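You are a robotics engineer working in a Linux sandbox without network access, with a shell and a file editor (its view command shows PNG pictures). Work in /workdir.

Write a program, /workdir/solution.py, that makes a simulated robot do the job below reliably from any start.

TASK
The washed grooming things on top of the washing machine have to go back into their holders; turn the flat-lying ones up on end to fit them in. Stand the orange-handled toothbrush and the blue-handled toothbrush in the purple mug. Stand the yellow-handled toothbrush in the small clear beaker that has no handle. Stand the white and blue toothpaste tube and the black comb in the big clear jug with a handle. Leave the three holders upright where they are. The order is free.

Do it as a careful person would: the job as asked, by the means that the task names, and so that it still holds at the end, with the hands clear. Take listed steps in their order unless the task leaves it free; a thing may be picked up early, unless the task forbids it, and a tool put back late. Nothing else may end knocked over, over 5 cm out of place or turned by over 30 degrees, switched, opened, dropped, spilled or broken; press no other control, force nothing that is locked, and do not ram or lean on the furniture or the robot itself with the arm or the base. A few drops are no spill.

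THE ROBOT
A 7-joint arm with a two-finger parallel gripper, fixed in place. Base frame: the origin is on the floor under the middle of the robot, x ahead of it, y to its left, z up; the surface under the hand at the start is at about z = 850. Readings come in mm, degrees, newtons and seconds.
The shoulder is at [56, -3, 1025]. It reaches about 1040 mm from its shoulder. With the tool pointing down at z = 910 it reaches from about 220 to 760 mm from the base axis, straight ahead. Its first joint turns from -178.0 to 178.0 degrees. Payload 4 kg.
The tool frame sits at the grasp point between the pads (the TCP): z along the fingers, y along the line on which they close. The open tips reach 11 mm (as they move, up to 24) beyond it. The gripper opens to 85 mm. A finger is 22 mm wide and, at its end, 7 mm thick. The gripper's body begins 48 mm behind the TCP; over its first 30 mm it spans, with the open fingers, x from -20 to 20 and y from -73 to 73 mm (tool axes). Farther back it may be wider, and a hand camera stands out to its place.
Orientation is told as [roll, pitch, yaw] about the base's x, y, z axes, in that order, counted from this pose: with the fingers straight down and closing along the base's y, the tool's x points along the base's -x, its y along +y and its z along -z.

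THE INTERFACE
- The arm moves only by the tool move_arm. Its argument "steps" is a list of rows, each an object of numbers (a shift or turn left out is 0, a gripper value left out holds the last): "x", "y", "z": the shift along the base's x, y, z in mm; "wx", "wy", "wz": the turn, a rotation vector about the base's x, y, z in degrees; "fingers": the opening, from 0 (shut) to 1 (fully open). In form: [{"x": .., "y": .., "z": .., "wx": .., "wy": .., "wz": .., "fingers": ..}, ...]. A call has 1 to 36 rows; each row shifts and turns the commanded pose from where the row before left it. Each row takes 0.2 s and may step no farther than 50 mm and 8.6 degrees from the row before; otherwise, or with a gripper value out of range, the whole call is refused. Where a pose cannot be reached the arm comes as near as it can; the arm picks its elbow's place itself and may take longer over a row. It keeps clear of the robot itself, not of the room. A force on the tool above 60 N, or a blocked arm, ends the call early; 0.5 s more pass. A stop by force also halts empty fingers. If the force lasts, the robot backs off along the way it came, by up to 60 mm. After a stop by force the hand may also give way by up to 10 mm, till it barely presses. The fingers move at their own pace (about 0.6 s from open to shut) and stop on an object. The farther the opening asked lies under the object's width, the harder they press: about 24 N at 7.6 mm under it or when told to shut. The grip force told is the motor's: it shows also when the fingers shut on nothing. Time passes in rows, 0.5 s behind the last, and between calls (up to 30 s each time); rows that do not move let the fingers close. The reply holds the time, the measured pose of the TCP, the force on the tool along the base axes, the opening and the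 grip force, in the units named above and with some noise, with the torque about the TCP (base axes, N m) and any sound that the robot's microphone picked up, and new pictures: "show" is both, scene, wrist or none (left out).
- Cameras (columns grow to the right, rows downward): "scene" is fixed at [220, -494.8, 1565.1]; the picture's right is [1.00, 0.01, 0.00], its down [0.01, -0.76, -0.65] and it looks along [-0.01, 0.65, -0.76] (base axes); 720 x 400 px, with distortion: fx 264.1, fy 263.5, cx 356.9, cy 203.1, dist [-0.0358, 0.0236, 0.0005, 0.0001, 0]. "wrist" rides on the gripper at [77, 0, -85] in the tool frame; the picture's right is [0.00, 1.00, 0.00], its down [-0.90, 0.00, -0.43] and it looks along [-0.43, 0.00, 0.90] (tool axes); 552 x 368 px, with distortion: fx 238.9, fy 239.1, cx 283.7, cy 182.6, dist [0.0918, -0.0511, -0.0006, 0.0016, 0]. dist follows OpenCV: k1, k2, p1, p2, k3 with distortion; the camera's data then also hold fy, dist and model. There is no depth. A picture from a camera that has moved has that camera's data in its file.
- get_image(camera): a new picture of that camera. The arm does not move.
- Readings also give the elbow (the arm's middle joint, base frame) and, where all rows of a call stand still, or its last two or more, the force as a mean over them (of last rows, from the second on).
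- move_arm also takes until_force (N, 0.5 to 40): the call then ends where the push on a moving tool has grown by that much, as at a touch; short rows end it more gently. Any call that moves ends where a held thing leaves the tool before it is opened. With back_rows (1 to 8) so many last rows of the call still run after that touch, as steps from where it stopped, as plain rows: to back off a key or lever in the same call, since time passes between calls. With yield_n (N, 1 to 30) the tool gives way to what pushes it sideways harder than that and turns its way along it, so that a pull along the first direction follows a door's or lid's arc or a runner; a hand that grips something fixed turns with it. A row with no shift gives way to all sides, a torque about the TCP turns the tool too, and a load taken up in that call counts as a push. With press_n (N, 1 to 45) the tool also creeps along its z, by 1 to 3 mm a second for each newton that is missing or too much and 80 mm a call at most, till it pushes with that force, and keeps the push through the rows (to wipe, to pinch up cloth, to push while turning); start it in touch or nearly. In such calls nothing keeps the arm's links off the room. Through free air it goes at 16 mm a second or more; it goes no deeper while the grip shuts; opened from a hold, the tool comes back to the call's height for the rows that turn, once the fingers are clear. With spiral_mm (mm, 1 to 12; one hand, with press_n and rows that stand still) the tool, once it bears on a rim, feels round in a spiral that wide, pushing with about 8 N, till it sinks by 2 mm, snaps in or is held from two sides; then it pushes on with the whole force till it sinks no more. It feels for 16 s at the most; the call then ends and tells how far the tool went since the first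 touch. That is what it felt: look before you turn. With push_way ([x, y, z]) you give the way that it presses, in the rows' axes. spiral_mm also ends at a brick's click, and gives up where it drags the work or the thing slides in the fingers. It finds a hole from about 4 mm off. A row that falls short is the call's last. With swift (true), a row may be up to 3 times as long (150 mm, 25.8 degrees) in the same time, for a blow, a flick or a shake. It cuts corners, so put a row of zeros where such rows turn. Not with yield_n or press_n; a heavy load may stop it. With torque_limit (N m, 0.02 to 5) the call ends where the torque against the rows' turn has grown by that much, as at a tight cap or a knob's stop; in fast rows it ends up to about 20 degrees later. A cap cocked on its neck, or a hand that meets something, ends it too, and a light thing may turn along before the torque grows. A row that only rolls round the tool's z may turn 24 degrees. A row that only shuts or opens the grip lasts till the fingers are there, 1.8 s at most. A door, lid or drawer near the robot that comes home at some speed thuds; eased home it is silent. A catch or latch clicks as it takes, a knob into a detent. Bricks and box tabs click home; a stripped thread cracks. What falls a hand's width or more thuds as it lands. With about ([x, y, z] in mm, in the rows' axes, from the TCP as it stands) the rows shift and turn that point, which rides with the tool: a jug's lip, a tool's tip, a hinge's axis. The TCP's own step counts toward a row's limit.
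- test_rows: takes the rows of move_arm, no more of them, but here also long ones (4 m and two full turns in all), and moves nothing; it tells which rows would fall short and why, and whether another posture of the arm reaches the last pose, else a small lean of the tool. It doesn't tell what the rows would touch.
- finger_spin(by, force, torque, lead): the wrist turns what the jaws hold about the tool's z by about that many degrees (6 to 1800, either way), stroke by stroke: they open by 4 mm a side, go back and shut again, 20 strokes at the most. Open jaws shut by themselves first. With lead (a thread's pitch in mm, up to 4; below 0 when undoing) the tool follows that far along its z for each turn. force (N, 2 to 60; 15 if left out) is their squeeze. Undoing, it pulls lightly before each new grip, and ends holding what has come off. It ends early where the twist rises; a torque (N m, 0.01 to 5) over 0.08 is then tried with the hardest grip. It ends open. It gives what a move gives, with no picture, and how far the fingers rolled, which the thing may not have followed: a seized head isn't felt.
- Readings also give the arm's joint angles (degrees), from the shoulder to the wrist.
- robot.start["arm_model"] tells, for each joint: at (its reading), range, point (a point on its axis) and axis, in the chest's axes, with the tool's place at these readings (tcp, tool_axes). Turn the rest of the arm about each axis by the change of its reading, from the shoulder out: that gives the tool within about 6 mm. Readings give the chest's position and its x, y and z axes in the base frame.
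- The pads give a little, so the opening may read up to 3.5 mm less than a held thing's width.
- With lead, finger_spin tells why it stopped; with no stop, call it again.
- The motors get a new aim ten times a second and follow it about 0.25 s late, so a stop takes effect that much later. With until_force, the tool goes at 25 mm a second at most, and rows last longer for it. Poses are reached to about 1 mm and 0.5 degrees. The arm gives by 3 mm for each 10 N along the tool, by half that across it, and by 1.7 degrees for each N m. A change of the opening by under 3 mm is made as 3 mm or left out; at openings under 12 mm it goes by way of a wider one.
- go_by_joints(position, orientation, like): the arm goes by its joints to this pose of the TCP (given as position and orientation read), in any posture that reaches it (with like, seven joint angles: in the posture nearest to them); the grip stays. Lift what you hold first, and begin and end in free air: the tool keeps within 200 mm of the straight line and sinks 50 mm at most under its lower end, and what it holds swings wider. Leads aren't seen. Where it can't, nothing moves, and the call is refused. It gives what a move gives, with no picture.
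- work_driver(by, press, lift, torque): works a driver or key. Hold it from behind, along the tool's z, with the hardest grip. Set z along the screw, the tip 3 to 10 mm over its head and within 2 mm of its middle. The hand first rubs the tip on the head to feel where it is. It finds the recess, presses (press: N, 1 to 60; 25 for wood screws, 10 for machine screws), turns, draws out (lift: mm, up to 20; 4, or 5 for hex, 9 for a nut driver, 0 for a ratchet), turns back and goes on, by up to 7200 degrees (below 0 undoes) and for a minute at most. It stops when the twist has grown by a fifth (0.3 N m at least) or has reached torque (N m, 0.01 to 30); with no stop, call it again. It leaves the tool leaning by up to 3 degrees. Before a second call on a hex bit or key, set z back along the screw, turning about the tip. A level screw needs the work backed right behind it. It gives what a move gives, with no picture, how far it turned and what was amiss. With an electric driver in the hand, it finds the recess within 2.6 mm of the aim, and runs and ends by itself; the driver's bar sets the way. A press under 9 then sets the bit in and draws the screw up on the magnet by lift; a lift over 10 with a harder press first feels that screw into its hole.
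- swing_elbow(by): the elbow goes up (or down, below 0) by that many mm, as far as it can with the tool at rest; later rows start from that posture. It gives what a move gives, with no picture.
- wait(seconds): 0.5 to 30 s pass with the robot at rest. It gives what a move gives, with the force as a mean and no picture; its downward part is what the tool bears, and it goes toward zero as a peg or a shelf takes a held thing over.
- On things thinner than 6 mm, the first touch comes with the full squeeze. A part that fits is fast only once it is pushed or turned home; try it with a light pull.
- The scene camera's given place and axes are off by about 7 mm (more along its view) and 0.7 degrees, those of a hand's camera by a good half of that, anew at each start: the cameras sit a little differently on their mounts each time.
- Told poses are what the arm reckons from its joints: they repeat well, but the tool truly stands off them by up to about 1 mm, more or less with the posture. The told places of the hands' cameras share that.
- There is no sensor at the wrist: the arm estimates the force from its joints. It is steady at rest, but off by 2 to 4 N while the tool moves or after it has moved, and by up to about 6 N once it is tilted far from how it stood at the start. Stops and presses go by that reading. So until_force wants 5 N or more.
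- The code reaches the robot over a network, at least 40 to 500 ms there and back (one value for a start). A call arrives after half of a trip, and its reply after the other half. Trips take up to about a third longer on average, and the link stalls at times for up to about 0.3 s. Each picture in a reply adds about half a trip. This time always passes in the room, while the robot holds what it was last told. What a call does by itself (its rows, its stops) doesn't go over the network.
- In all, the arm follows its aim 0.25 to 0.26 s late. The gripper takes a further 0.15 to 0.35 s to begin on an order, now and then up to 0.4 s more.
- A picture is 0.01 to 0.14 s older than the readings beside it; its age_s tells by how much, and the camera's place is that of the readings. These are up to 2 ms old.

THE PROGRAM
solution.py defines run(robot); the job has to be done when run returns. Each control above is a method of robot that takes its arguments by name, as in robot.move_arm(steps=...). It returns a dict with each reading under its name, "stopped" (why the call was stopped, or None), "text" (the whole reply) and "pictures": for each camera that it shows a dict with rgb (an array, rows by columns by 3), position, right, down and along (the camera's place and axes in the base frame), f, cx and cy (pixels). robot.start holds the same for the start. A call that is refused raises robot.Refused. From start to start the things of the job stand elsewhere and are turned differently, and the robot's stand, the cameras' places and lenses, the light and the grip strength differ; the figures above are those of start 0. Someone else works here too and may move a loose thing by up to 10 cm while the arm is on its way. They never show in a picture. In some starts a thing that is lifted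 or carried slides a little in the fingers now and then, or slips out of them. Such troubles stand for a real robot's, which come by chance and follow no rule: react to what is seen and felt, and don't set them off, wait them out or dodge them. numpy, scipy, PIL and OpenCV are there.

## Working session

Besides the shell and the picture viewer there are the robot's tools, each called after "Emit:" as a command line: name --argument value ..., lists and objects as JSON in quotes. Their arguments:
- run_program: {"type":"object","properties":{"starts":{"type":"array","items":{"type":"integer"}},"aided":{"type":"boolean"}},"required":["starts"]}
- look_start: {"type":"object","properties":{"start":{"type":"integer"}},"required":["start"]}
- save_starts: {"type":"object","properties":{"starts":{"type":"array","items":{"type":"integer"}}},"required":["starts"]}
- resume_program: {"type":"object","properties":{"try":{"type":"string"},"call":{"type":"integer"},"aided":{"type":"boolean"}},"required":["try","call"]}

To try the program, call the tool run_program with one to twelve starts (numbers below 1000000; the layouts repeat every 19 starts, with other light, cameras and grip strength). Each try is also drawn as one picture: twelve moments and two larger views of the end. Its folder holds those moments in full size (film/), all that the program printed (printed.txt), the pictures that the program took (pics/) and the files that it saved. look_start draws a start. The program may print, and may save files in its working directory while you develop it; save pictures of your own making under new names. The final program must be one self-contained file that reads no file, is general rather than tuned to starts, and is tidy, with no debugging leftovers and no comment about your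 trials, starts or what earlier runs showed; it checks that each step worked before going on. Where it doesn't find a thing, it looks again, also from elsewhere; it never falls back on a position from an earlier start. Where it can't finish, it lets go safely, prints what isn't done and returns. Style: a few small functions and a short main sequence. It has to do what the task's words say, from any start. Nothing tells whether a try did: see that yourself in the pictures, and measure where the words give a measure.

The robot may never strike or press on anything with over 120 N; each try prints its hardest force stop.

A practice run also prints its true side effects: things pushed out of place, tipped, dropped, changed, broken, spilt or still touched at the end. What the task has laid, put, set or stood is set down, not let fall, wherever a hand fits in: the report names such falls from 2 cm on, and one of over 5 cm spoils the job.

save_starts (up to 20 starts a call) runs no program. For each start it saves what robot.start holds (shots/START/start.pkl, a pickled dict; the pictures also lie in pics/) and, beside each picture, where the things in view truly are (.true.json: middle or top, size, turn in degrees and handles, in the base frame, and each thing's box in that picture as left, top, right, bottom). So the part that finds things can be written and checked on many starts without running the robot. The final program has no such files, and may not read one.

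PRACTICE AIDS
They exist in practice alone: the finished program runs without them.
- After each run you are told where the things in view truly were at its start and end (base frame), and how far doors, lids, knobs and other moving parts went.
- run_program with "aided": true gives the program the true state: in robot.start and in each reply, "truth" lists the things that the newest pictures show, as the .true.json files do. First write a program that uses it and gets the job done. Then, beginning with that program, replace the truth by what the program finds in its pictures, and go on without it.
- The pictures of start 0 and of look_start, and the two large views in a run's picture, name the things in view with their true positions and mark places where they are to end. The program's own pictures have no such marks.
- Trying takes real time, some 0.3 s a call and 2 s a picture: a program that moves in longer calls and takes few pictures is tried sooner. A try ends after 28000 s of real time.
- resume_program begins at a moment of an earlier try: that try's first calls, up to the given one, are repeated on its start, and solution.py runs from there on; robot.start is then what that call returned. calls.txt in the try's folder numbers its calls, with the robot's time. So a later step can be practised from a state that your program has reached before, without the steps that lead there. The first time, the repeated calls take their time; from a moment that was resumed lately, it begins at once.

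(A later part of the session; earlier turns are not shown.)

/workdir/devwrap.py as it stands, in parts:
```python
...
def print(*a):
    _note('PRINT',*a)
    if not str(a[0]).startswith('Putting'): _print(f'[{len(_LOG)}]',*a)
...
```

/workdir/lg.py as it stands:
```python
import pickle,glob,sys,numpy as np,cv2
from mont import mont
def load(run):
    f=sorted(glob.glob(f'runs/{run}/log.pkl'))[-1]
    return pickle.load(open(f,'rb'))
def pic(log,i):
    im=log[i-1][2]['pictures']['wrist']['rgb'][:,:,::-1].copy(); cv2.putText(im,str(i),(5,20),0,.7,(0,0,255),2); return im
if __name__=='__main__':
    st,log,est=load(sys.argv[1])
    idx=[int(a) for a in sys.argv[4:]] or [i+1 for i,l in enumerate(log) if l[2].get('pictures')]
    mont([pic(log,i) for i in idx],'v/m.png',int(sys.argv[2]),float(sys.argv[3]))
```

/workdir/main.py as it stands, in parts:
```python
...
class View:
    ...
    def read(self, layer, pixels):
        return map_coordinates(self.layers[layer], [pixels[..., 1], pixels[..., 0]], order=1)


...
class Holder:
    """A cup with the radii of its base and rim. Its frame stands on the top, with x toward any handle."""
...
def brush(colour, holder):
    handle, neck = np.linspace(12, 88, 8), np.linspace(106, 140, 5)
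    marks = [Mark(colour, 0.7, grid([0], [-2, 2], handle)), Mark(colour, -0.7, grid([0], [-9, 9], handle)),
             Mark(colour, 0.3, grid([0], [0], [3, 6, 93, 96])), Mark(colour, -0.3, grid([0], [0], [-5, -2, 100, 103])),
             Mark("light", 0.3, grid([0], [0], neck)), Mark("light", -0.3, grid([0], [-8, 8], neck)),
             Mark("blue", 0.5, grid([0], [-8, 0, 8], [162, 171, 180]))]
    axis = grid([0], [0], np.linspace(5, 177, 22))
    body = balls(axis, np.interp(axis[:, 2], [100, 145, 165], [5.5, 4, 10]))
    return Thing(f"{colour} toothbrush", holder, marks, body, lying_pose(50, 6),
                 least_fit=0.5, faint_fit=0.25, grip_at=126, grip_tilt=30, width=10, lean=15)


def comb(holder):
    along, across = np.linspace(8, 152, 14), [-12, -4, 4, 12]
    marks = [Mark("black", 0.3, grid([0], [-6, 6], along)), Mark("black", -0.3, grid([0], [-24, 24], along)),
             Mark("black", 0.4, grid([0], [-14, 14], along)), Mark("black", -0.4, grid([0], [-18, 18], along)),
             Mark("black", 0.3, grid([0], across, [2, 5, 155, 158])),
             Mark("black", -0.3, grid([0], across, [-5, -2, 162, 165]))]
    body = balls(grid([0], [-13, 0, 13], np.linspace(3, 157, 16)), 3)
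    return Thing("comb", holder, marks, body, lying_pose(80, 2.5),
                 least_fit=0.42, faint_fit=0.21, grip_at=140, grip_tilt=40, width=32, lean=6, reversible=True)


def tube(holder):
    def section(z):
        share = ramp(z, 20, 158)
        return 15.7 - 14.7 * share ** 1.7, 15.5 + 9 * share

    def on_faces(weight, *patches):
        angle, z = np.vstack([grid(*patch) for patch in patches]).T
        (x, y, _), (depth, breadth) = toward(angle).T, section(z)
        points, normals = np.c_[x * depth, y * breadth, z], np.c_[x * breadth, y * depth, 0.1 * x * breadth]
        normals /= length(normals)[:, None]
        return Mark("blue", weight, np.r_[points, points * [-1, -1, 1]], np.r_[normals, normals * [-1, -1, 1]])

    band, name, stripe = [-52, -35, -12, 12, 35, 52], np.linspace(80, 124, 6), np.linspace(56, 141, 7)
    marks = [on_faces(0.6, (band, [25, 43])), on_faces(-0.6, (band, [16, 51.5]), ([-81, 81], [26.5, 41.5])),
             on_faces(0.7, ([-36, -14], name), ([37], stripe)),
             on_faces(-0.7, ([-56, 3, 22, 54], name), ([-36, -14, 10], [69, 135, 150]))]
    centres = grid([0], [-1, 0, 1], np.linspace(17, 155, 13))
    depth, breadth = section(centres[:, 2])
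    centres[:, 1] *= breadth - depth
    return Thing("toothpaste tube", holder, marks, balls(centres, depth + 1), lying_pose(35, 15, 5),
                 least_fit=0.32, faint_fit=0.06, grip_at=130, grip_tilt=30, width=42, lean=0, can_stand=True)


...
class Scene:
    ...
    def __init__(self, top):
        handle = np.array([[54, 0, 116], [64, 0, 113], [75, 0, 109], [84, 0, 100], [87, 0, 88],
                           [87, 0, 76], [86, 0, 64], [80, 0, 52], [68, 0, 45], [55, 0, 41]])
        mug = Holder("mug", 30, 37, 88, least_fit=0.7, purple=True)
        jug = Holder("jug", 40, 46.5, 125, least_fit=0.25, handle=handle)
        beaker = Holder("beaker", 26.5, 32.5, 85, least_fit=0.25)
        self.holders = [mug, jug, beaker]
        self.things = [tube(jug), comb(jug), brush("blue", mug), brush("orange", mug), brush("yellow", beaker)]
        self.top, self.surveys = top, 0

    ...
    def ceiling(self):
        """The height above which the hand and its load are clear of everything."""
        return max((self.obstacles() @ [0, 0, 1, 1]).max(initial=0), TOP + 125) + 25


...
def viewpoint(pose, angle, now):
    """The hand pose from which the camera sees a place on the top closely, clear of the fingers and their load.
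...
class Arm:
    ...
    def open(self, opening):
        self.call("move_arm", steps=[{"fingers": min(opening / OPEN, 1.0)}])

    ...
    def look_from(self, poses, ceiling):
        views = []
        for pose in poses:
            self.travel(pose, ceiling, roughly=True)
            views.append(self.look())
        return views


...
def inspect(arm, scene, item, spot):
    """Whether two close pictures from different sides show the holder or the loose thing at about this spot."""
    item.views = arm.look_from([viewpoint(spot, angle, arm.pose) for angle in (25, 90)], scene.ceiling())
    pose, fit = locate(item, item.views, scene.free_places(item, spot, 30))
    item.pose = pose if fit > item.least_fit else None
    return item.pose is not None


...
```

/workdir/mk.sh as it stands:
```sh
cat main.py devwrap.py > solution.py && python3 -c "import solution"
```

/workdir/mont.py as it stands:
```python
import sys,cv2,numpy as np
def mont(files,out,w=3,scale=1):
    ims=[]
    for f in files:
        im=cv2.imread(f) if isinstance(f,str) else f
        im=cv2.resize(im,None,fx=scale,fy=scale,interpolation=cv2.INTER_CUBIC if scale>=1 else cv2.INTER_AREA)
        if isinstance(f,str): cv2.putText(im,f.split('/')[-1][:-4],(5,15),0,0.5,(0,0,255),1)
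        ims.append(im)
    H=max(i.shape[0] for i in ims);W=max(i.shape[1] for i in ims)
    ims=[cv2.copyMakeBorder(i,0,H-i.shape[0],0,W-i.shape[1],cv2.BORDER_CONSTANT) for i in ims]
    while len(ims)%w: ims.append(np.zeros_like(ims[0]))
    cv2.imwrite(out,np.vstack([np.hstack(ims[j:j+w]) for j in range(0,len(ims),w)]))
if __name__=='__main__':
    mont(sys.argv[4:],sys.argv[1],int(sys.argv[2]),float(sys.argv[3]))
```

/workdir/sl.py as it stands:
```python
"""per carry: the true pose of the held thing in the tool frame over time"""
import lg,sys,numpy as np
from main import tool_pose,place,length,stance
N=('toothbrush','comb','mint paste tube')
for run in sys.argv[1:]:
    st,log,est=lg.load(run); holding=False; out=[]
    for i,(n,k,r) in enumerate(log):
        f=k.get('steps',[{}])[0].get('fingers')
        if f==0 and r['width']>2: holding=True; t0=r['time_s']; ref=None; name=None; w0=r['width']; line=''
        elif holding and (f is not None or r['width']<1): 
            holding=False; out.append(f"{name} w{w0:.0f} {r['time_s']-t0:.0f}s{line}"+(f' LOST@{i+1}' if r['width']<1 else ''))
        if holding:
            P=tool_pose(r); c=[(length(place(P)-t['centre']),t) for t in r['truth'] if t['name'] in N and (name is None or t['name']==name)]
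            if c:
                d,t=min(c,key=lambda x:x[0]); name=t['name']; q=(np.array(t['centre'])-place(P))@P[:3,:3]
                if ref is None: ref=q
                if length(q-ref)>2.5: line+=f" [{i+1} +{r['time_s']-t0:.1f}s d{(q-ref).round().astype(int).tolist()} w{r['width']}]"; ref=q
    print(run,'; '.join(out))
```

```bash
cd /workdir && cp main.py main_v3.py && python3 - <<'EOF'
s=open('main.py').read()
s=s.replace("least_fit=0.5, faint_fit=0.25,","least_fit=0.5, faint_fit=0.4,")
s=s.replace("least_fit=0.42, faint_fit=0.21,","least_fit=0.42, faint_fit=0.26,")
s=s.replace("least_fit=0.32, faint_fit=0.06,","least_fit=0.32, faint_fit=0.035,")
s=s.replace('Holder("beaker", 26.5, 32.5, 85, least_fit=0.25)','Holder("beaker", 26.5, 32.5, 85, least_fit=0.235)')
s=s.replace('''    item.views = arm.look_from([viewpoint(spot, angle, arm.pose) for angle in (25, 90)], scene.ceiling())
''','''    angles = [(25, 90), (45, 115), (25, 90)][scene.surveys % 3]
    item.views = arm.look_from([viewpoint(spot, angle, arm.pose) for angle in angles], scene.ceiling())
''') if False else s
open('main.py','w').write(s)
EOF
sh mk.sh; diff main.py main_v3.py
```

```text
299c299
<                  least_fit=0.5, faint_fit=0.4, grip_at=126, grip_tilt=30, width=10, lean=15)
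---
>                  least_fit=0.5, faint_fit=0.25, grip_at=126, grip_tilt=30, width=10, lean=15)
310c310
<                  least_fit=0.42, faint_fit=0.26, grip_at=140, grip_tilt=40, width=32, lean=6, reversible=True)
---
>                  least_fit=0.42, faint_fit=0.21, grip_at=140, grip_tilt=40, width=32, lean=6, reversible=True)
333c333
<                  least_fit=0.32, faint_fit=0.035, grip_at=130, grip_tilt=30, width=42, lean=0, can_stand=True)
---
>                  least_fit=0.32, faint_fit=0.06, grip_at=130, grip_tilt=30, width=42, lean=0, can_stand=True)
357c357
<         beaker = Holder("beaker", 26.5, 32.5, 85, least_fit=0.235)
---
>         beaker = Holder("beaker", 26.5, 32.5, 85, least_fit=0.25)
```

Emit:
run_program --starts '[16,17,18,19,20,21,22,23]' --aided true

```text
start 16: the program ran to its end; ended at 1762 s after 711 calls; force stops 0; side effects: none; picture: runs/015_start16/film.png
truly, at the start (base frame, mm): toothbrush middle [418.0, 106.0, 856.0], turned 68.0 degrees; purple tooth mug middle [573.0, 501.0, 894.0], turned -130.0 degrees; toothbrush middle [487.0, 164.0, 856.0], turned 68.0 degrees; mint paste tube middle [195.0, 549.0, 929.0], turned -127.0 degrees; measuring jug middle [622.0, 348.0, 913.0], turned 1.0 degrees; comb middle [480.0, 278.0, 852.0], turned 157.0 degrees; toothbrush middle [286.0, 295.0, 856.0], turned 68.0 degrees; rinsing beaker middle [94.0, 459.0, 893.0], turned 58.0 degrees; mouthwash bottle cap middle [566.0, -99.0, 1051.0], turned -45.0 degrees; washing machine programme dial middle [186.0, 201.0, 760.0], turned to 0.0 degrees (shut 0.0, open 300.0); hair wax jar lid middle [438.0, 580.0, 883.0], turned -45.0 degrees
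truly, at the end (base frame, mm): toothbrush middle [594.0, 486.0, 940.0], turned -3.0 degrees; purple tooth mug middle [573.0, 501.0, 894.0], turned -130.0 degrees; toothbrush middle [598.0, 499.0, 937.0], turned -4.0 degrees; mint paste tube middle [653.0, 347.0, 933.0], turned -104.0 degrees; measuring jug middle [622.0, 348.0, 913.0], turned 1.0 degrees; comb middle [644.0, 202.0, 852.0], turned 157.0 degrees; toothbrush middle [118.0, 465.0, 939.0], turned 23.0 degrees; rinsing beaker middle [94.0, 459.0, 893.0], turned 59.0 degrees; hair wax jar lid middle [438.0, 580.0, 883.0], turned -45.0 degrees
truly, parts that move: washing machine programme dial turns from 0 (shut) to 300 (open) degrees: 0 at the start, 0 to 0 on the way, 0 at the end; washing machine soap drawer slides from 0 (shut) to 160 (open) mm: 0 at the start, 0 to 0 on the way, 0 at the end; washer tap lever turns from 0 (shut) to 90 (open) degrees: 90 at the start, 90 to 90 on the way, 90 at the end; ultrasonic cleaner lid turns from 0 (shut) to 100 (open) degrees: -0 at the start, -0 to -0 on the way, -0 at the end; hand soap bottle pump slides from 0 (shut) to 13 (open) mm: -0 at the start, -0 to -0 on the way, -0 at the end; ultrasonic cleaner start button slides from 0 (shut) to 3 (open) mm: -0 at the start, -0 to -0 on the way, -0 at the end; washing machine power button slides from 0 (shut) to 3 (open) mm: -0 at the start, -0 to -0 on the way, -0 at the end; washing machine start button slides from 0 (shut) to 3 (open) mm: -0 at the start, -0 to -0 on the way, -0 at the end
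[44] Setback: it slipped out of the fingers.
[85] Setback: a move was refused: row 8 steps farther than a row can; nothing moved.
[138] Setback: the fingers met something.
[191] Setback: the fingers met something.
[232] Setback: a move was refused: row 8 steps farther than a row can; nothing moved.
[380] Setback: it slipped out of the fingers.
[619] Setback: a move was refused: row 8 steps farther than a row can; nothing moved.
[708] Not done: the comb is not standing in the jug.

start 17: the program ran to its end; ended at 922 s after 388 calls; force stops 0; side effects: none; picture: runs/015_start17/film.png
truly, at the start (base frame, mm): toothbrush middle [489.0, 35.0, 856.0], turned 68.0 degrees; purple tooth mug middle [577.0, 415.0, 894.0], turned -39.0 degrees; toothbrush middle [558.0, 93.0, 856.0], turned 68.0 degrees; mint paste tube middle [379.0, 551.0, 929.0], turned -130.0 degrees; measuring jug middle [670.0, 187.0, 913.0], turned -177.0 degrees; comb middle [443.0, 283.0, 852.0], turned 122.0 degrees; toothbrush middle [356.0, 224.0, 856.0], turned 68.0 degrees; rinsing beaker middle [290.0, 499.0, 893.0], turned 74.0 degrees; mouthwash bottle cap middle [636.0, -169.0, 1051.0], turned -45.0 degrees; mouthwash bottle middle [636.0, -169.0, 974.0], turned -45.0 degrees; cold cream jar lid middle [721.0, -99.0, 939.0], turned -35.0 degrees
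truly, at the end (base frame, mm): toothbrush middle [596.0, 395.0, 938.0], turned -21.0 degrees; purple tooth mug middle [577.0, 414.0, 894.0], turned -39.0 degrees; toothbrush middle [601.0, 407.0, 937.0], turned -21.0 degrees; mint paste tube middle [379.0, 551.0, 929.0], turned -130.0 degrees; measuring jug middle [670.0, 187.0, 913.0], turned -177.0 degrees; comb middle [675.0, 168.0, 934.0], turned 149.0 degrees; toothbrush middle [315.0, 501.0, 939.0], turned 20.0 degrees; rinsing beaker middle [289.0, 499.0, 893.0], turned 73.0 degrees; hair wax jar lid middle [509.0, 509.0, 883.0], turned -45.0 degrees
truly, parts that move: washing machine start button slides from 0 (shut) to 3 (open) mm: -0 at the start, -0 to -0 on the way, -0 at the end; washer tap lever turns from 0 (shut) to 90 (open) degrees: 90 at the start, 90 to 90 on the way, 90 at the end; hand soap bottle pump slides from 0 (shut) to 13 (open) mm: -0 at the start, -0 to -0 on the way, -0 at the end; washing machine soap drawer slides from 0 (shut) to 160 (open) mm: 0 at the start, 0 to 0 on the way, 0 at the end; ultrasonic cleaner lid turns from 0 (shut) to 100 (open) degrees: -0 at the start, -0 to -0 on the way, -0 at the end
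[48] Setback: it is no longer where it was.
[84] Setback: it is no longer where it was.
[120] Setback: it is no longer where it was.
[278] Setback: the fingers met something.
[316] Setback: the fingers met something.
[354] Setback: the fingers met something.
[388] Not done: the toothpaste tube is not standing in the jug.

start 18: the program ran to its end; ended at 439 s after 210 calls; force stops 0; side effects: none; picture: runs/015_start18/film.png
truly, at the start (base frame, mm): toothbrush middle [524.0, 71.0, 856.0], turned 68.0 degrees; purple tooth mug middle [703.0, 469.0, 894.0], turned -39.0 degrees; toothbrush middle [593.0, 129.0, 856.0], turned 68.0 degrees; mint paste tube middle [437.0, 545.0, 929.0], turned -43.0 degrees; measuring jug middle [724.0, 306.0, 913.0], turned 40.0 degrees; comb middle [369.0, 220.0, 852.0], turned -47.0 degrees; toothbrush middle [392.0, 260.0, 856.0], turned 68.0 degrees; rinsing beaker middle [591.0, 398.0, 893.0], turned 79.0 degrees; washing machine programme dial middle [292.0, 166.0, 760.0], turned to 0.0 degrees (shut 0.0, open 300.0)
truly, at the end (base frame, mm): toothbrush middle [723.0, 452.0, 941.0], turned -18.0 degrees; purple tooth mug middle [703.0, 469.0, 894.0], turned -39.0 degrees; toothbrush middle [728.0, 461.0, 937.0], turned -19.0 degrees; mint paste tube middle [752.0, 318.0, 933.0], turned -88.0 degrees; measuring jug middle [724.0, 306.0, 913.0], turned 40.0 degrees; comb middle [733.0, 320.0, 933.0], turned 173.0 degrees; toothbrush middle [615.0, 389.0, 939.0], turned -11.0 degrees; rinsing beaker middle [591.0, 397.0, 893.0], turned 79.0 degrees
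truly, parts that move: washing machine programme dial turns from 0 (shut) to 300 (open) degrees: 0 at the start, 0 to 0 on the way, 0 at the end; washing machine power button slides from 0 (shut) to 3 (open) mm: -0 at the start, -0 to -0 on the way, -0 at the end; washing machine soap drawer slides from 0 (shut) to 160 (open) mm: 0 at the start, 0 to 0 on the way, 0 at the end; washer tap lever turns from 0 (shut) to 90 (open) degrees: 90 at the start, 90 to 90 on the way, 90 at the end; ultrasonic cleaner lid turns from 0 (shut) to 100 (open) degrees: -0 at the start, -0 to -0 on the way, -0 at the end; hand soap bottle pump slides from 0 (shut) to 13 (open) mm: -0 at the start, -0 to -0 on the way, -0 at the end; washing machine start button slides from 0 (shut) to 3 (open) mm: -0 at the start, -0 to -0 on the way, -0 at the end; tumble dryer water tank slides from 0 (shut) to 200 (open) mm: 0 at the start, 0 to 0 on the way, 0 at the end

start 19: the program ran to its end; ended at 587 s after 214 calls; force stops 0; side effects: none; picture: runs/015_start19/film.png
truly, at the start (base frame, mm): toothbrush middle [421.0, -221.0, 856.0], turned 22.0 degrees; purple tooth mug middle [679.0, -16.0, 894.0], turned -98.0 degrees; toothbrush middle [510.0, -229.0, 856.0], turned 22.0 degrees; mint paste tube middle [506.0, 224.0, 929.0], turned -176.0 degrees; measuring jug middle [638.0, -225.0, 913.0], turned -167.0 degrees; comb middle [574.0, -10.0, 852.0], turned 63.0 degrees; toothbrush middle [461.0, 6.0, 856.0], turned 22.0 degrees; rinsing beaker middle [732.0, 201.0, 893.0], turned 142.0 degrees; mouthwash bottle cap middle [380.0, -470.0, 1051.0], turned -90.0 degrees; mouthwash bottle middle [380.0, -470.0, 974.0], turned -90.0 degrees; cold cream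 jar lid middle [490.0, -480.0, 939.0], turned -80.0 degrees; cold cream jar middle [490.0, -480.0, 916.0], turned -80.0 degrees; folded glasses middle [595.0, -540.0, 911.0], turned -90.0 degrees
truly, at the end (base frame, mm): toothbrush middle [673.0, -41.0, 941.0], turned -71.0 degrees; purple tooth mug middle [679.0, -16.0, 894.0], turned -98.0 degrees; toothbrush middle [685.0, -41.0, 937.0], turned -80.0 degrees; mint paste tube middle [624.0, -225.0, 933.0], turned 120.0 degrees; measuring jug middle [638.0, -225.0, 913.0], turned -167.0 degrees; comb middle [609.0, -232.0, 933.0], turned -150.0 degrees; toothbrush middle [753.0, 186.0, 939.0], turned -20.0 degrees; rinsing beaker middle [732.0, 201.0, 893.0], turned 142.0 degrees
truly, parts that move: washing machine soap drawer slides from 0 (shut) to 160 (open) mm: 0 at the start, 0 to 0 on the way, 0 at the end; washing machine programme dial turns from 0 (shut) to 300 (open) degrees: 0 at the start, 0 to 0 on the way, 0 at the end; washer tap lever turns from 0 (shut) to 90 (open) degrees: 90 at the start, 90 to 90 on the way, 90 at the end; hand soap bottle pump slides from 0 (shut) to 13 (open) mm: -0 at the start, -0 to -0 on the way, -0 at the end; ultrasonic cleaner lid turns from 0 (shut) to 100 (open) degrees: -0 at the start, -0 to -0 on the way, -0 at the end

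start 20: the program ran to its end; ended at 1135 s after 431 calls; force stops 0; side effects: none; picture: runs/015_start20/film.png
truly, at the start (base frame, mm): toothbrush middle [489.0, 106.0, 856.0], turned 68.0 degrees; purple tooth mug middle [580.0, 502.0, 894.0], turned -138.0 degrees; toothbrush middle [558.0, 164.0, 856.0], turned 68.0 degrees; mint paste tube middle [477.0, 692.0, 929.0], turned 123.0 degrees; measuring jug middle [692.0, 275.0, 913.0], turned 27.0 degrees; comb middle [368.0, 476.0, 852.0], turned 54.0 degrees; toothbrush middle [356.0, 295.0, 856.0], turned 68.0 degrees; rinsing beaker middle [265.0, 494.0, 893.0], turned -139.0 degrees; mouthwash bottle cap middle [636.0, -99.0, 1051.0], turned -45.0 degrees; mouthwash bottle middle [636.0, -99.0, 974.0], turned -45.0 degrees; cold cream jar lid middle [721.0, -28.0, 939.0], turned -35.0 degrees; cold cream jar middle [721.0, -28.0, 916.0], turned -35.0 degrees
truly, at the end (base frame, mm): toothbrush middle [601.0, 487.0, 941.0], turned -1.0 degrees; purple tooth mug middle [580.0, 502.0, 894.0], turned -138.0 degrees; toothbrush middle [605.0, 498.0, 937.0], turned -12.0 degrees; mint paste tube middle [631.0, 280.0, 891.0], turned -155.0 degrees; measuring jug middle [698.0, 268.0, 913.0], turned 46.0 degrees; comb middle [743.0, 275.0, 934.0], turned 164.0 degrees; toothbrush middle [290.0, 498.0, 939.0], turned 23.0 degrees; rinsing beaker middle [265.0, 494.0, 893.0], turned -139.0 degrees
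truly, parts that move: washing machine soap drawer slides from 0 (shut) to 160 (open) mm: 0 at the start, 0 to 0 on the way, 0 at the end; washing machine programme dial turns from 0 (shut) to 300 (open) degrees: 0 at the start, 0 to 0 on the way, 0 at the end; washer tap lever turns from 0 (shut) to 90 (open) degrees: 90 at the start, 90 to 90 on the way, 90 at the end; ultrasonic cleaner lid turns from 0 (shut) to 100 (open) degrees: -0 at the start, -0 to -0 on the way, -0 at the end; hand soap bottle pump slides from 0 (shut) to 13 (open) mm: -0 at the start, -0 to -0 on the way, -0 at the end
[50] Setback: it slipped out of the fingers.
[431] Not done: the toothpaste tube is not standing in the jug.

start 21: the program ran to its end; ended at 527 s after 210 calls; force stops 0; side effects: none; picture: runs/015_start21/film.png
truly, at the start (base frame, mm): toothbrush middle [454.0, 71.0, 856.0], turned 68.0 degrees; purple tooth mug middle [559.0, 422.0, 894.0], turned -159.0 degrees; toothbrush middle [523.0, 129.0, 856.0], turned 68.0 degrees; mint paste tube middle [324.0, 542.0, 929.0], turned -174.0 degrees; measuring jug middle [696.0, 267.0, 913.0], turned -46.0 degrees; comb middle [565.0, 188.0, 852.0], turned -49.0 degrees; toothbrush middle [321.0, 260.0, 856.0], turned 68.0 degrees; rinsing beaker middle [249.0, 469.0, 893.0], turned 116.0 degrees; washing machine programme dial middle [222.0, 166.0, 760.0], turned to 0.0 degrees (shut 0.0, open 300.0)
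truly, at the end (base frame, mm): toothbrush middle [581.0, 404.0, 940.0], turned -35.0 degrees; purple tooth mug middle [560.0, 422.0, 894.0], turned -161.0 degrees; toothbrush middle [586.0, 418.0, 937.0], turned 1.0 degrees; mint paste tube middle [715.0, 260.0, 933.0], turned 149.0 degrees; measuring jug middle [696.0, 267.0, 913.0], turned -46.0 degrees; comb middle [707.0, 243.0, 933.0], turned -123.0 degrees; toothbrush middle [275.0, 469.0, 939.0], turned 9.0 degrees; rinsing beaker middle [250.0, 469.0, 893.0], turned 117.0 degrees; hair wax jar lid middle [474.0, 545.0, 883.0], turned -45.0 degrees
truly, parts that move: washing machine programme dial turns from 0 (shut) to 300 (open) degrees: 0 at the start, 0 to 0 on the way, 0 at the end; washing machine soap drawer slides from 0 (shut) to 160 (open) mm: 0 at the start, 0 to 0 on the way, 0 at the end; washer tap lever turns from 0 (shut) to 90 (open) degrees: 90 at the start, 90 to 90 on the way, 90 at the end; ultrasonic cleaner lid turns from 0 (shut) to 100 (open) degrees: -0 at the start, -0 to -0 on the way, -0 at the end; ultrasonic cleaner start button slides from 0 (shut) to 3 (open) mm: -0 at the start, -0 to -0 on the way, -0 at the end; hand soap bottle pump slides from 0 (shut) to 13 (open) mm: -0 at the start, -0 to -0 on the way, -0 at the end

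start 22: the program ran to its end; ended at 493 s after 210 calls; force stops 0; side effects: none; picture: runs/015_start22/film.png
truly, at the start (base frame, mm): toothbrush middle [489.0, 35.0, 856.0], turned 68.0 degrees; purple tooth mug middle [558.0, 347.0, 894.0], turned 98.0 degrees; toothbrush middle [558.0, 93.0, 856.0], turned 68.0 degrees; mint paste tube middle [425.0, 514.0, 929.0], turned -33.0 degrees; measuring jug middle [662.0, 155.0, 913.0], turned 74.0 degrees; comb middle [474.0, 305.0, 852.0], turned -45.0 degrees; toothbrush middle [356.0, 224.0, 856.0], turned 68.0 degrees; rinsing beaker middle [294.0, 461.0, 893.0], turned 16.0 degrees; mouthwash bottle cap middle [636.0, -169.0, 1051.0], turned -45.0 degrees; mouthwash bottle middle [636.0, -169.0, 974.0], turned -45.0 degrees
truly, at the end (base frame, mm): toothbrush middle [572.0, 325.0, 940.0], turned -18.0 degrees; purple tooth mug middle [558.0, 347.0, 894.0], turned 99.0 degrees; toothbrush middle [580.0, 336.0, 937.0], turned -27.0 degrees; mint paste tube middle [678.0, 189.0, 933.0], turned -48.0 degrees; measuring jug middle [662.0, 154.0, 913.0], turned 75.0 degrees; comb middle [666.0, 175.0, 933.0], turned -137.0 degrees; toothbrush middle [319.0, 461.0, 939.0], turned -2.0 degrees; rinsing beaker middle [294.0, 461.0, 893.0], turned 16.0 degrees; hair wax jar lid middle [509.0, 509.0, 883.0], turned -45.0 degrees
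truly, parts that move: washer tap lever turns from 0 (shut) to 90 (open) degrees: 90 at the start, 90 to 90 on the way, 90 at the end; ultrasonic cleaner lid turns from 0 (shut) to 100 (open) degrees: -0 at the start, -0 to -0 on the way, -0 at the end; washing machine programme dial turns from 0 (shut) to 300 (open) degrees: 0 at the start, 0 to 0 on the way, 0 at the end; washing machine soap drawer slides from 0 (shut) to 160 (open) mm: 0 at the start, 0 to 0 on the way, 0 at the end; hand soap bottle pump slides from 0 (shut) to 13 (open) mm: -0 at the start, -0 to -0 on the way, -0 at the end; ultrasonic cleaner start button slides from 0 (shut) to 3 (open) mm: -0 at the start, -0 to -0 on the way, -0 at the end

start 23: the program ran to its end; ended at 675 s after 255 calls; force stops 0; side effects: none; picture: runs/015_start23/film.png
truly, at the start (base frame, mm): toothbrush middle [524.0, 71.0, 856.0], turned 68.0 degrees; purple tooth mug middle [488.0, 616.0, 894.0], turned 173.0 degrees; toothbrush middle [593.0, 129.0, 856.0], turned 68.0 degrees; mint paste tube middle [366.0, 533.0, 929.0], turned 160.0 degrees; measuring jug middle [663.0, 346.0, 913.0], turned -132.0 degrees; comb middle [456.0, 305.0, 852.0], turned 135.0 degrees; toothbrush middle [392.0, 260.0, 856.0], turned 68.0 degrees; rinsing beaker middle [218.0, 405.0, 893.0], turned 114.0 degrees; mouthwash bottle cap middle [672.0, -134.0, 1051.0], turned -45.0 degrees; mouthwash bottle middle [672.0, -134.0, 974.0], turned -45.0 degrees; washing machine programme dial middle [292.0, 166.0, 760.0], turned to 0.0 degrees (shut 0.0, open 300.0); cold cream jar lid middle [757.0, -63.0, 939.0], turned -35.0 degrees
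truly, at the end (base frame, mm): toothbrush middle [504.0, 635.0, 940.0], turned 18.0 degrees; purple tooth mug middle [489.0, 616.0, 894.0], turned 173.0 degrees; toothbrush middle [497.0, 589.0, 936.0], turned 2.0 degrees; mint paste tube middle [661.0, 333.0, 932.0], turned -92.0 degrees; measuring jug middle [661.0, 346.0, 913.0], turned -134.0 degrees; comb middle [643.0, 324.0, 931.0], turned -140.0 degrees; toothbrush middle [243.0, 402.0, 939.0], turned -10.0 degrees; rinsing beaker middle [219.0, 405.0, 893.0], turned 115.0 degrees
truly, parts that move: washing machine programme dial turns from 0 (shut) to 300 (open) degrees: 0 at the start, 0 to 0 on the way, 0 at the end; washing machine start button slides from 0 (shut) to 3 (open) mm: -0 at the start, -0 to -0 on the way, -0 at the end; washing machine power button slides from 0 (shut) to 3 (open) mm: -0 at the start, -0 to -0 on the way, -0 at the end; washing machine soap drawer slides from 0 (shut) to 160 (open) mm: 0 at the start, 0 to 0 on the way, 0 at the end; hand soap bottle pump slides from 0 (shut) to 13 (open) mm: -0 at the start, -0 to -0 on the way, -0 at the end; washer tap lever turns from 0 (shut) to 90 (open) degrees: 90 at the start, 90 to 90 on the way, 90 at the end; washing machine door turns from 0 (shut) to 115 (open) degrees: 0 at the start, 0 to 0 on the way, 0 at the end; ultrasonic cleaner lid turns from 0 (shut) to 100 (open) degrees: -0 at the start, -0 to -0 on the way, -0 at the end
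[45] Setback: it slipped out of the fingers.
```

```bash
cd /workdir && python3 tr.py 015_start16 33 140 est | grep -v "holder\|handle" | cut -c1-190 | head -70
```

```text
33 loose blue <[423.5 233. 856. ] z-az -45 lean 90 x-az 135> 0.99 
33 loose orange <[354.5 176. 856. ] z-az -45 lean 90 x-az 135> 0.93 
33 loose yellow <[221. 364.5 856. ] z-az -44 lean 90 x-az 136> 0.76 
33 loose comb <[405.2 310.6 852.5] z-az -24 lean 90 x-az 156> 0.73 
33 loose tube <[194.7 549. 850. ] z-az 0 lean 0 x-az -41> 0.50 
33 PRINT Putting the tube in the jug.
33 plan_grip tube hand [ 201.1 543.5 988.5 -220.7 -45. ] held [ 91.9 0. 103.9] open 78 
38 loose tube <[194.7 551. 850. ] z-az 0 lean 0 x-az 141> 0.74 
38 plan_grip tube hand [ 201.3 545.7 988.5 -218.5 -45. ] held [ 91.9 -0. 103.9] open 78 
42     TRUE tube [195, 549, 968] y-127 t0
43 held tube <[ 89.8 -2.1 101.8] z-az 179 lean 135 x-az 179> 0.69 
43 plan_setting tube [ 6. 12.4 72.6 -4.7] 
44 mv 20 t 110.6 [ 425.3 364.8 1133.5 -257.2 -31.5] F [0.5, 1.2, 0.5] w 0.0 stopped in row 15: the held thing left the tool; the commanded pose is now the measured one 
44 PRINT Setback: it slipped out of the fingers.
44     TRUE tube [374, 205, 863] y-134 t95; comb [651, 195, 852] y156 t2; br [274, 293, 856] y100 t90
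45     TRUE tube [373, 207, 862] y-135 t95; comb [644, 202, 852] y157 t0; br [272, 292, 856] y51 t90
71 loose blue <[423.4 232.9 856. ] z-az -45 lean 90 x-az 135> 0.96 
71 loose orange <[354.6 175.7 856. ] z-az -45 lean 90 x-az 135> 0.92 
71 loose yellow <[228.7 375. 856. ] z-az -60 lean 90 x-az 120> 0.86 
71 loose comb <[715.6 170.3 852.5] z-az 156 lean 90 x-az -24> 0.40 
75 loose comb <[569.8 233.8 852.5] z-az -23 lean 90 x-az 157> 0.36 
75 loose comb <[670.5 190.9 852.5] z-az 157 lean 90 x-az -23> 0.30 
79 loose comb <[661. 194. 852.5] z-az 156 lean 90 x-az -24> 0.30 
79 loose comb <[680.7 571.4 852.5] z-az -149 lean 90 x-az 31> 0.22 
83 loose comb <[541.3 501.8 852.5] z-az 7 lean 90 x-az -173> 0.12 
83 loose comb <[128.8 257.3 852.5] z-az -48 lean 90 x-az 132> 0.20 
85 PRINT Setback: a move was refused: row 8 steps farther than a row can; nothing moved.
112 loose blue <[423.1 232.2 856. ] z-az -45 lean 90 x-az 135> 0.89 
112 loose orange <[354.7 175.2 856. ] z-az -45 lean 90 x-az 135> 0.87 
112 loose yellow <[228.2 374.7 856. ] z-az -60 lean 90 x-az 120> 0.83 
112 loose comb <[568.7 233.9 852.5] z-az -23 lean 90 x-az 157> 0.40 
116 loose comb <[569.3 232.3 852.5] z-az -22 lean 90 x-az 158> 0.36 
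116 loose comb <[659.8 194.9 852.5] z-az 157 lean 90 x-az -23> 0.29 
120 loose comb <[660.6 194.6 852.5] z-az 157 lean 90 x-az -23> 0.30 
120 loose comb <[566.4 628.1 852.5] z-az -160 lean 90 x-az 20> 0.20 
124 loose comb <[572.6 609.1 852.5] z-az -167 lean 90 x-az 13> 0.13 
124 loose comb <[492.9 599.7 852.5] z-az -162 lean 90 x-az 18> 0.16 
128 loose comb <[479.8 588.7 852.5] z-az -164 lean 90 x-az 16> 0.15 
128 stowed comb <[662.1 355.6 854. ] z-az -129 lean 26 x-az -15> 0.12 
128 loose tube <[316.8 259.4 868.1] z-az -44 lean 95 x-az -44> 0.70 
128 PRINT Putting the tube in the jug.
128 plan_grip tube hand [408.8 172.2 875.8 -43.5 20. ] held [116.5 -0. 50.6] open 64 
132 loose tube <[316. 258.8 868.1] z-az -43 lean 95 x-az -43> 0.76 
132 plan_grip tube hand [408.8 172.4 875.8 -42.9 20. ] held [116.5 0. 50.6] open 64 
134 loose tube <[315.8 258.1 868.1] z-az -43 lean 95 x-az -43> 0.85 
134 plan_grip tube hand [414.2 167.3 875.8 -42.7 20. ] held [123.1 0. 53. ] open 64 
137 mv 13 t 358.6 [414.7 167.2 882.5 -42.6 19.7] F [-0.1, 2.0, 1.4] w 64.4 stopped in row 7 as was asked; the commanded pose now lies on the row's line, as far along as the t
138 wait 0 t 359.7 [414.7 167.1 882.6 -42.7 19.7] F [-0.2, 2.0, 0.9] w 64.4 
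138 PRINT Setback: the fingers met something.
```

```bash
cd /workdir && python3 lg.py 015_start16 3 1 53 55 73 75 132 134; python3 tr.py 015_start16 83 85 j | cut -c1-200; python3 tr.py 015_start16 330 385 est | grep -v "holder\|handle" | cut -c1-190 | tail -22
```

```text
83 loose comb <[541.3 501.8 852.5] z-az 7 lean 90 x-az -173> 0.12 
83 loose comb <[128.8 257.3 852.5] z-az -48 lean 90 x-az 132> 0.20 
84 mv 15 t 220.4 [ 342.4 172.6 1134.1 22.4 5.2] j [7, 7, -27, 83, 2, 95, 168] F [0.8, 0.7, 0.5] w 85.2 
85 PRINT Setback: a move was refused: row 8 steps farther than a row can; nothing moved.
349 plan_setting yellow [-5.8 -3.5 24.9 12.4] 
350     TRUE br [120, 355, 1111] y28 t80
352     TRUE br [107, 462, 1142] y25 t12
353 held yellow <[114. 0. 40.9] z-az -180 lean 100 x-az -0> 0.56 
354     TRUE br [108, 458, 1145] y26 t12
355     TRUE br [108, 458, 1039] y25 t12
356     TRUE br [108, 457, 946] y25 t12
357     TRUE br [118, 465, 939] y23 t28
360 wait 0 t 886.2 [ 64.9 442.7 1170.4 25.1 -67.8] F [2.3, 2.0, 2.2] w 22.0 
366 stowed yellow <[ 75.6 450.4 854. ] z-az 25 lean 27 x-az 59> 0.80 
366 PRINT Putting the tube in the jug.
366 plan_grip tube hand [412. 169.6 875.8 -43.2 30. ] held [109.7 -0. 72.3] open 64 
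370 loose tube <[314.9 257.7 868.1] z-az -42 lean 95 x-az -42> 0.81 
370 plan_grip tube hand [412.2 169.8 875.8 -42.1 30. ] held [109.7 -0. 72.3] open 64 
372 loose tube <[315.1 257.8 868.1] z-az -42 lean 95 x-az -42> 0.88 
372 plan_grip tube hand [412.6 170. 875.8 -42. 30. ] held [109.7 0. 72.3] open 64 
375 mv 12 t 921.4 [412.2 170.5 870.9 -42. 30. ] F [0.0, 0.1, 0.8] w 64.4 stopped in row 12 as was asked; the commanded pose now lies on the row's line, as far along as the to
376 wait 0 t 922.5 [412.2 170.5 870.9 -42. 30. ] F [-0.2, 0.3, 0.7] w 64.4 
379 mv 5 t 926.7 [412.7 169.5 916. -41.9 29.9] F [-1.4, 0.6, 0.7] w 28.3 stopped in row 5: the held thing left the tool; the commanded pose is now the measured one 
379     TRUE tube [371, 196, 862] y-131 t95
380 wait 0 t 927.8 [412.7 169.5 915.8 -41.9 29.9] F [-1.3, 0.6, 0.7] w 0.0 
380 PRINT Setback: it slipped out of the fingers.
```

View /workdir/v/m.png

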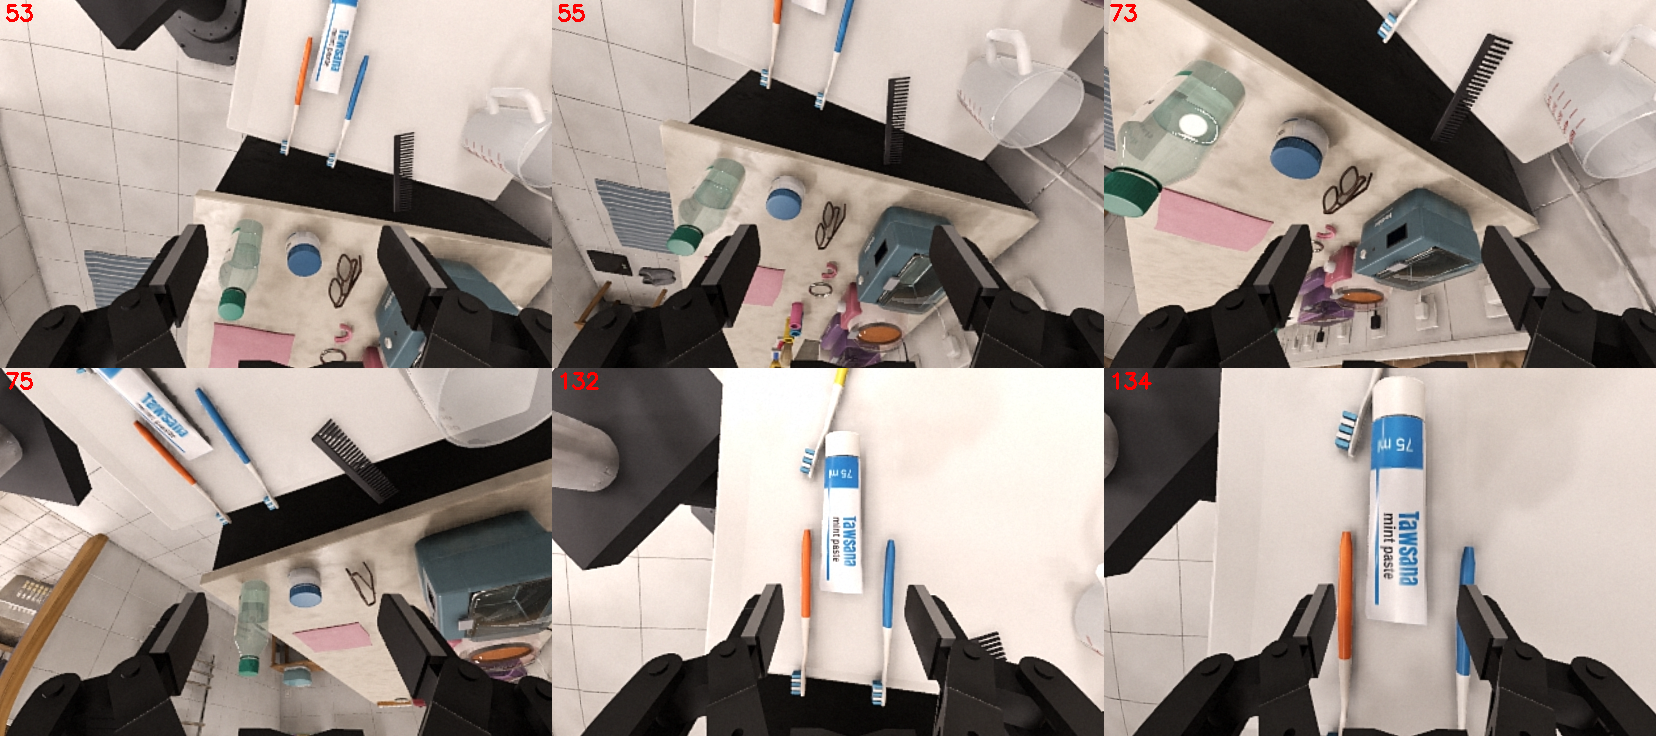

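```bash
cd /workdir && python3 sl.py $(cd runs; ls -d 015_*) | sed 's/mint paste //g; s/toothbrush/br/g'; echo; python3 tr.py 015_start17 33 50 est | grep -v "holder\|handle" | cut -c1-190 | tail -14;  python3 tr.py 015_start17 265 280 est | grep -v "holder\|handle" | cut -c1-190 | tail -12; echo; python3 tr.py 015_start20 41 52 | cut -c1-190
```

```text
015_start16 tube w40 7s LOST@44; br w6 20s; br w6 22s; br w6 26s; tube w39 3s [379 +1.7s d[-25, -10, 31] w28.3] LOST@380; tube w39 23s
015_start17 comb w33 21s; br w6 22s; br w6 22s; br w6 22s
015_start18 tube w40 20s; comb w33 29s; br w6 22s; br w6 23s; br w6 22s
015_start19 tube w39 26s; comb w33 34s; br w6 27s; br w6 27s; br w6 27s
015_start20 tube w40 8s [49 +7.2s d[17, 0, 197] w8.7] LOST@50; comb w33 22s [108 +8.3s d[-2, 0, 4] w32.7]; br w6 22s; br w6 22s; br w6 22s
015_start21 tube w40 25s; comb w33 25s; br w6 25s; br w6 27s; br w6 25s
015_start22 tube w39 23s; comb w33 24s [81 +22.5s d[2, -1, 3] w32.8]; br w6 23s; br w6 23s; br w6 23s
015_start23 tube w40 8s [44 +6.7s d[283, 28, 44] w2.8] LOST@45; tube w39 30s; comb w33 33s [120 +16.5s d[-5, 0, 6] w32.8]; br w6 26s [150 +9.2s d[-1, 0, 4] w6.0]; br w6 28s; br w6 26s

39 loose blue <[496.2 159.5 856. ] z-az -45 lean 90 x-az 135> 0.90 
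39 loose orange <[427.5 101.8 856. ] z-az -45 lean 90 x-az 135> 0.93 
39 loose yellow <[294.4 290.8 856. ] z-az -44 lean 90 x-az 136> 0.71 
39 loose comb <[487.2 213.6 852.5] z-az 122 lean 90 x-az -58> 0.66 
39 loose tube <[381.5 547.6 850. ] z-az 0 lean 0 x-az -39> 0.43 
43 loose tube <[381. 549.4 850. ] z-az 0 lean 0 x-az 138> 0.55 
43 PRINT Putting the tube in the jug.
43 plan_grip tube hand [ 387.7 542.3 986.9 -226.6 -55. ] held [106.5 0. 86.6] open 78 
48 loose tube <[396.6 593. 868.1] z-az 162 lean 95 x-az 162> 0.09 
48 PRINT Setback: it is no longer where it was.
271 stowed yellow <[275.2 487.8 854. ] z-az 20 lean 27 x-az 42> 0.80 
271 PRINT Putting the tube in the jug.
271 plan_grip tube hand [374.9 543.6 988.5 45. -45. ] held [ 91.9 -0. 103.9] open 60 
275 loose tube <[384.1 549.6 850. ] z-az 0 lean 0 x-az 129> 0.35 
275 plan_grip tube hand [377.9 543.7 988.5 43.6 -45. ] held [ 91.9 0. 103.9] open 60 
277 mv 12 t 659.1 [378.9 543.7 995.3 43.4 -44.9] F [1.6, 1.2, 1.3] w 60.4 stopped in row 12 as was asked; the commanded pose now lies on the row's line, as far along as the t
278 wait 0 t 660.2 [378.4 543.5 995.4 43.4 -44.8] F [1.4, 1.4, 0.1] w 60.4 
278 PRINT Setback: the fingers met something.

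41 mv 1 t 110.6 [ 469.7 681.9 1066.9 29.3 -54.9] F [0.0, -0.4, -1.3] w 78.3 
42 mv 2 t 111.6 [ 469. 681.9 1036.5 28.9 -54.9] F [0.5, -0.6, -1.6] w 78.3 
43 loose tube <[472.9 691.4 850. ] z-az 0 lean 0 x-az 36> 0.42 
43 plan_grip tube hand [464.4 686.4 986.9 30.6 -55. ] held [106.5 0. 86.6] open 78 
44 mv 1 t 115.0 [ 464.2 686.3 1031.6 30.4 -55. ] F [-0.7, -0.8, -1.5] w 78.3 
45 mv 12 t 118.0 [463.8 687.1 987.2 30.3 -55. ] F [-0.2, -2.2, -0.8] w 78.0 
46 mv 1 t 120.1 [464.3 686.6 988.5 30.8 -55.2] F [-0.4, -1.3, 0.9] w 40.5 
47 mv 5 t 121.7 [ 464.1 686.5 1027.6 30.8 -55. ] F [-1.2, -0.2, -3.3] w 40.5 
47     TRUE tube [477, 693, 968] y123 t1
48 held tube <[103.7 -1.3 88.2] z-az 179 lean 126 x-az 179> 0.72 
48 plan_setting tube [ 12.2 -6. 339. -4.3] 
49 mv 21 t 127.3 [ 568.1 309. 1130.9 -24.2 -29.5] F [-1.4, -0.3, -0.5] w 8.7 stopped in row 19: the held thing left the tool; the commanded pose is now the measured one 
49     TRUE tube [631, 280, 891] y-155 t71; jug [698, 267, 913] y45 t0
50 wait 0 t 128.4 [ 568.2 308.6 1131.1 -24.1 -29.4] F [-1.4, 0.0, -1.6] w 0.0 
50 PRINT Setback: it slipped out of the fingers.
51 mv 2 t 129.3 [ 568.2 308.6 1131. -24.1 -29.4] F [-1.3, 0.0, -1.6] w 0.0 
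52 mv 1 t 130.9 [ 568.2 308.6 1131. -24.1 -29.4] F [-1.4, -0.1, -1.5] w 85.2 
```

```bash
cd /workdir && python3 - <<'EOF'
import lg
from mont import mont
a=lg.load('015_start17')[1]; b=lg.load('015_start20')[1]
pb=[i+1 for i,l in enumerate(b) if l[2].get('pictures')]
print(pb[:40])
mont([lg.pic(a,43),lg.pic(a,48),lg.pic(a,275),lg.pic(b,48),lg.pic(b,71),lg.pic(b,73)],'v/m.png',3,1)
EOF
python3 tr.py 015_start17 43 48 j | cut -c1-200; python3 tr.py 015_start17 271 279 j | cut -c1-200
```

```text
[5, 7, 9, 11, 13, 15, 17, 19, 21, 23, 25, 27, 29, 31, 33, 35, 37, 39, 43, 48, 55, 57, 59, 61, 63, 65, 67, 69, 71, 73, 75, 77, 79, 81, 83, 85, 87, 89, 91, 93]
43 loose tube <[381. 549.4 850. ] z-az 0 lean 0 x-az 138> 0.55 
43 PRINT Putting the tube in the jug.
43 plan_grip tube hand [ 387.7 542.3 986.9 -226.6 -55. ] held [106.5 0. 86.6] open 78 
44 mv 22 t 119.7 [ 321.6 528.3 1092.8 -146.9 -0.1] j [62, 42, -4, 36, 3, 102, -32] F [2.8, 0.1, -0.6] w 85.2 
45 mv 21 t 124.6 [ 388. 541.8 1065.4 -226.6 -54.9] j [31, 48, -11, 55, -47, 86, -78] F [0.1, 0.2, -0.4] w 85.2 
46 mv 1 t 125.8 [ 388. 541.9 1065.2 -226.5 -54.9] j [31, 48, -11, 55, -47, 86, -78] F [0.1, 0.4, -0.3] w 78.4 
47 mv 2 t 126.7 [ 387.9 542.5 1037.3 -227. -55. ] j [31, 49, -11, 58, -47, 83, -75] F [-0.8, -1.7, -1.0] w 78.4 
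48 loose tube <[396.6 593. 868.1] z-az 162 lean 95 x-az 162> 0.09 
48 PRINT Setback: it is no longer where it was.
271 holder beaker <[291.8 497.5 850. ] z-az 0 lean 0 x-az 0> 0.49 
271 stowed yellow <[275.2 487.8 854. ] z-az 20 lean 27 x-az 42> 0.80 
271 PRINT Putting the tube in the jug.
271 plan_grip tube hand [374.9 543.6 988.5 45. -45. ] held [ 91.9 -0. 103.9] open 60 
272 mv 13 t 650.4 [ 374.1 543.8 1062. 45. -45. ] j [56, 20, -16, 97, 50, 29, 119] F [1.5, 1.0, -1.1] w 85.2 
273 mv 1 t 651.6 [ 375.3 543.5 1062.1 45. -45. ] j [56, 20, -16, 97, 49, 29, 120] F [1.6, 1.4, -1.4] w 60.4 
274 mv 1 t 652.3 [ 374.3 544.1 1038.6 45. -45.1] j [58, 22, -13, 99, 54, 26, 114] F [1.2, 0.3, -1.5] w 60.4 
275 loose tube <[384.1 549.6 850. ] z-az 0 lean 0 x-az 129> 0.35 
275 plan_grip tube hand [377.9 543.7 988.5 43.6 -45. ] held [ 91.9 0. 103.9] open 60 
276 mv 1 t 655.9 [ 378.1 543.5 1033.9 43.9 -45.1] j [59, 22, -12, 100, 55, 26, 112] F [0.7, 0.7, 0.5] w 60.4 
277 mv 12 t 659.1 [378.9 543.7 995.3 43.4 -44.9] j [63, 25, -6, 103, 64, 22, 101] F [1.6, 1.2, 1.3] w 60.4 stopped in row 12 as was asked; the commanded pose now lies on the 
278 wait 0 t 660.2 [378.4 543.5 995.4 43.4 -44.8] j [63, 25, -6, 103, 64, 22, 101] F [1.4, 1.4, 0.1] w 60.4 
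278 PRINT Setback: the fingers met something.
279 mv 6 t 661.9 [ 377.8 544. 1127.4 43.5 -44.8] j [52, 18, -22, 88, 41, 40, 129] F [1.9, 0.9, -0.7] w 60.4 
```

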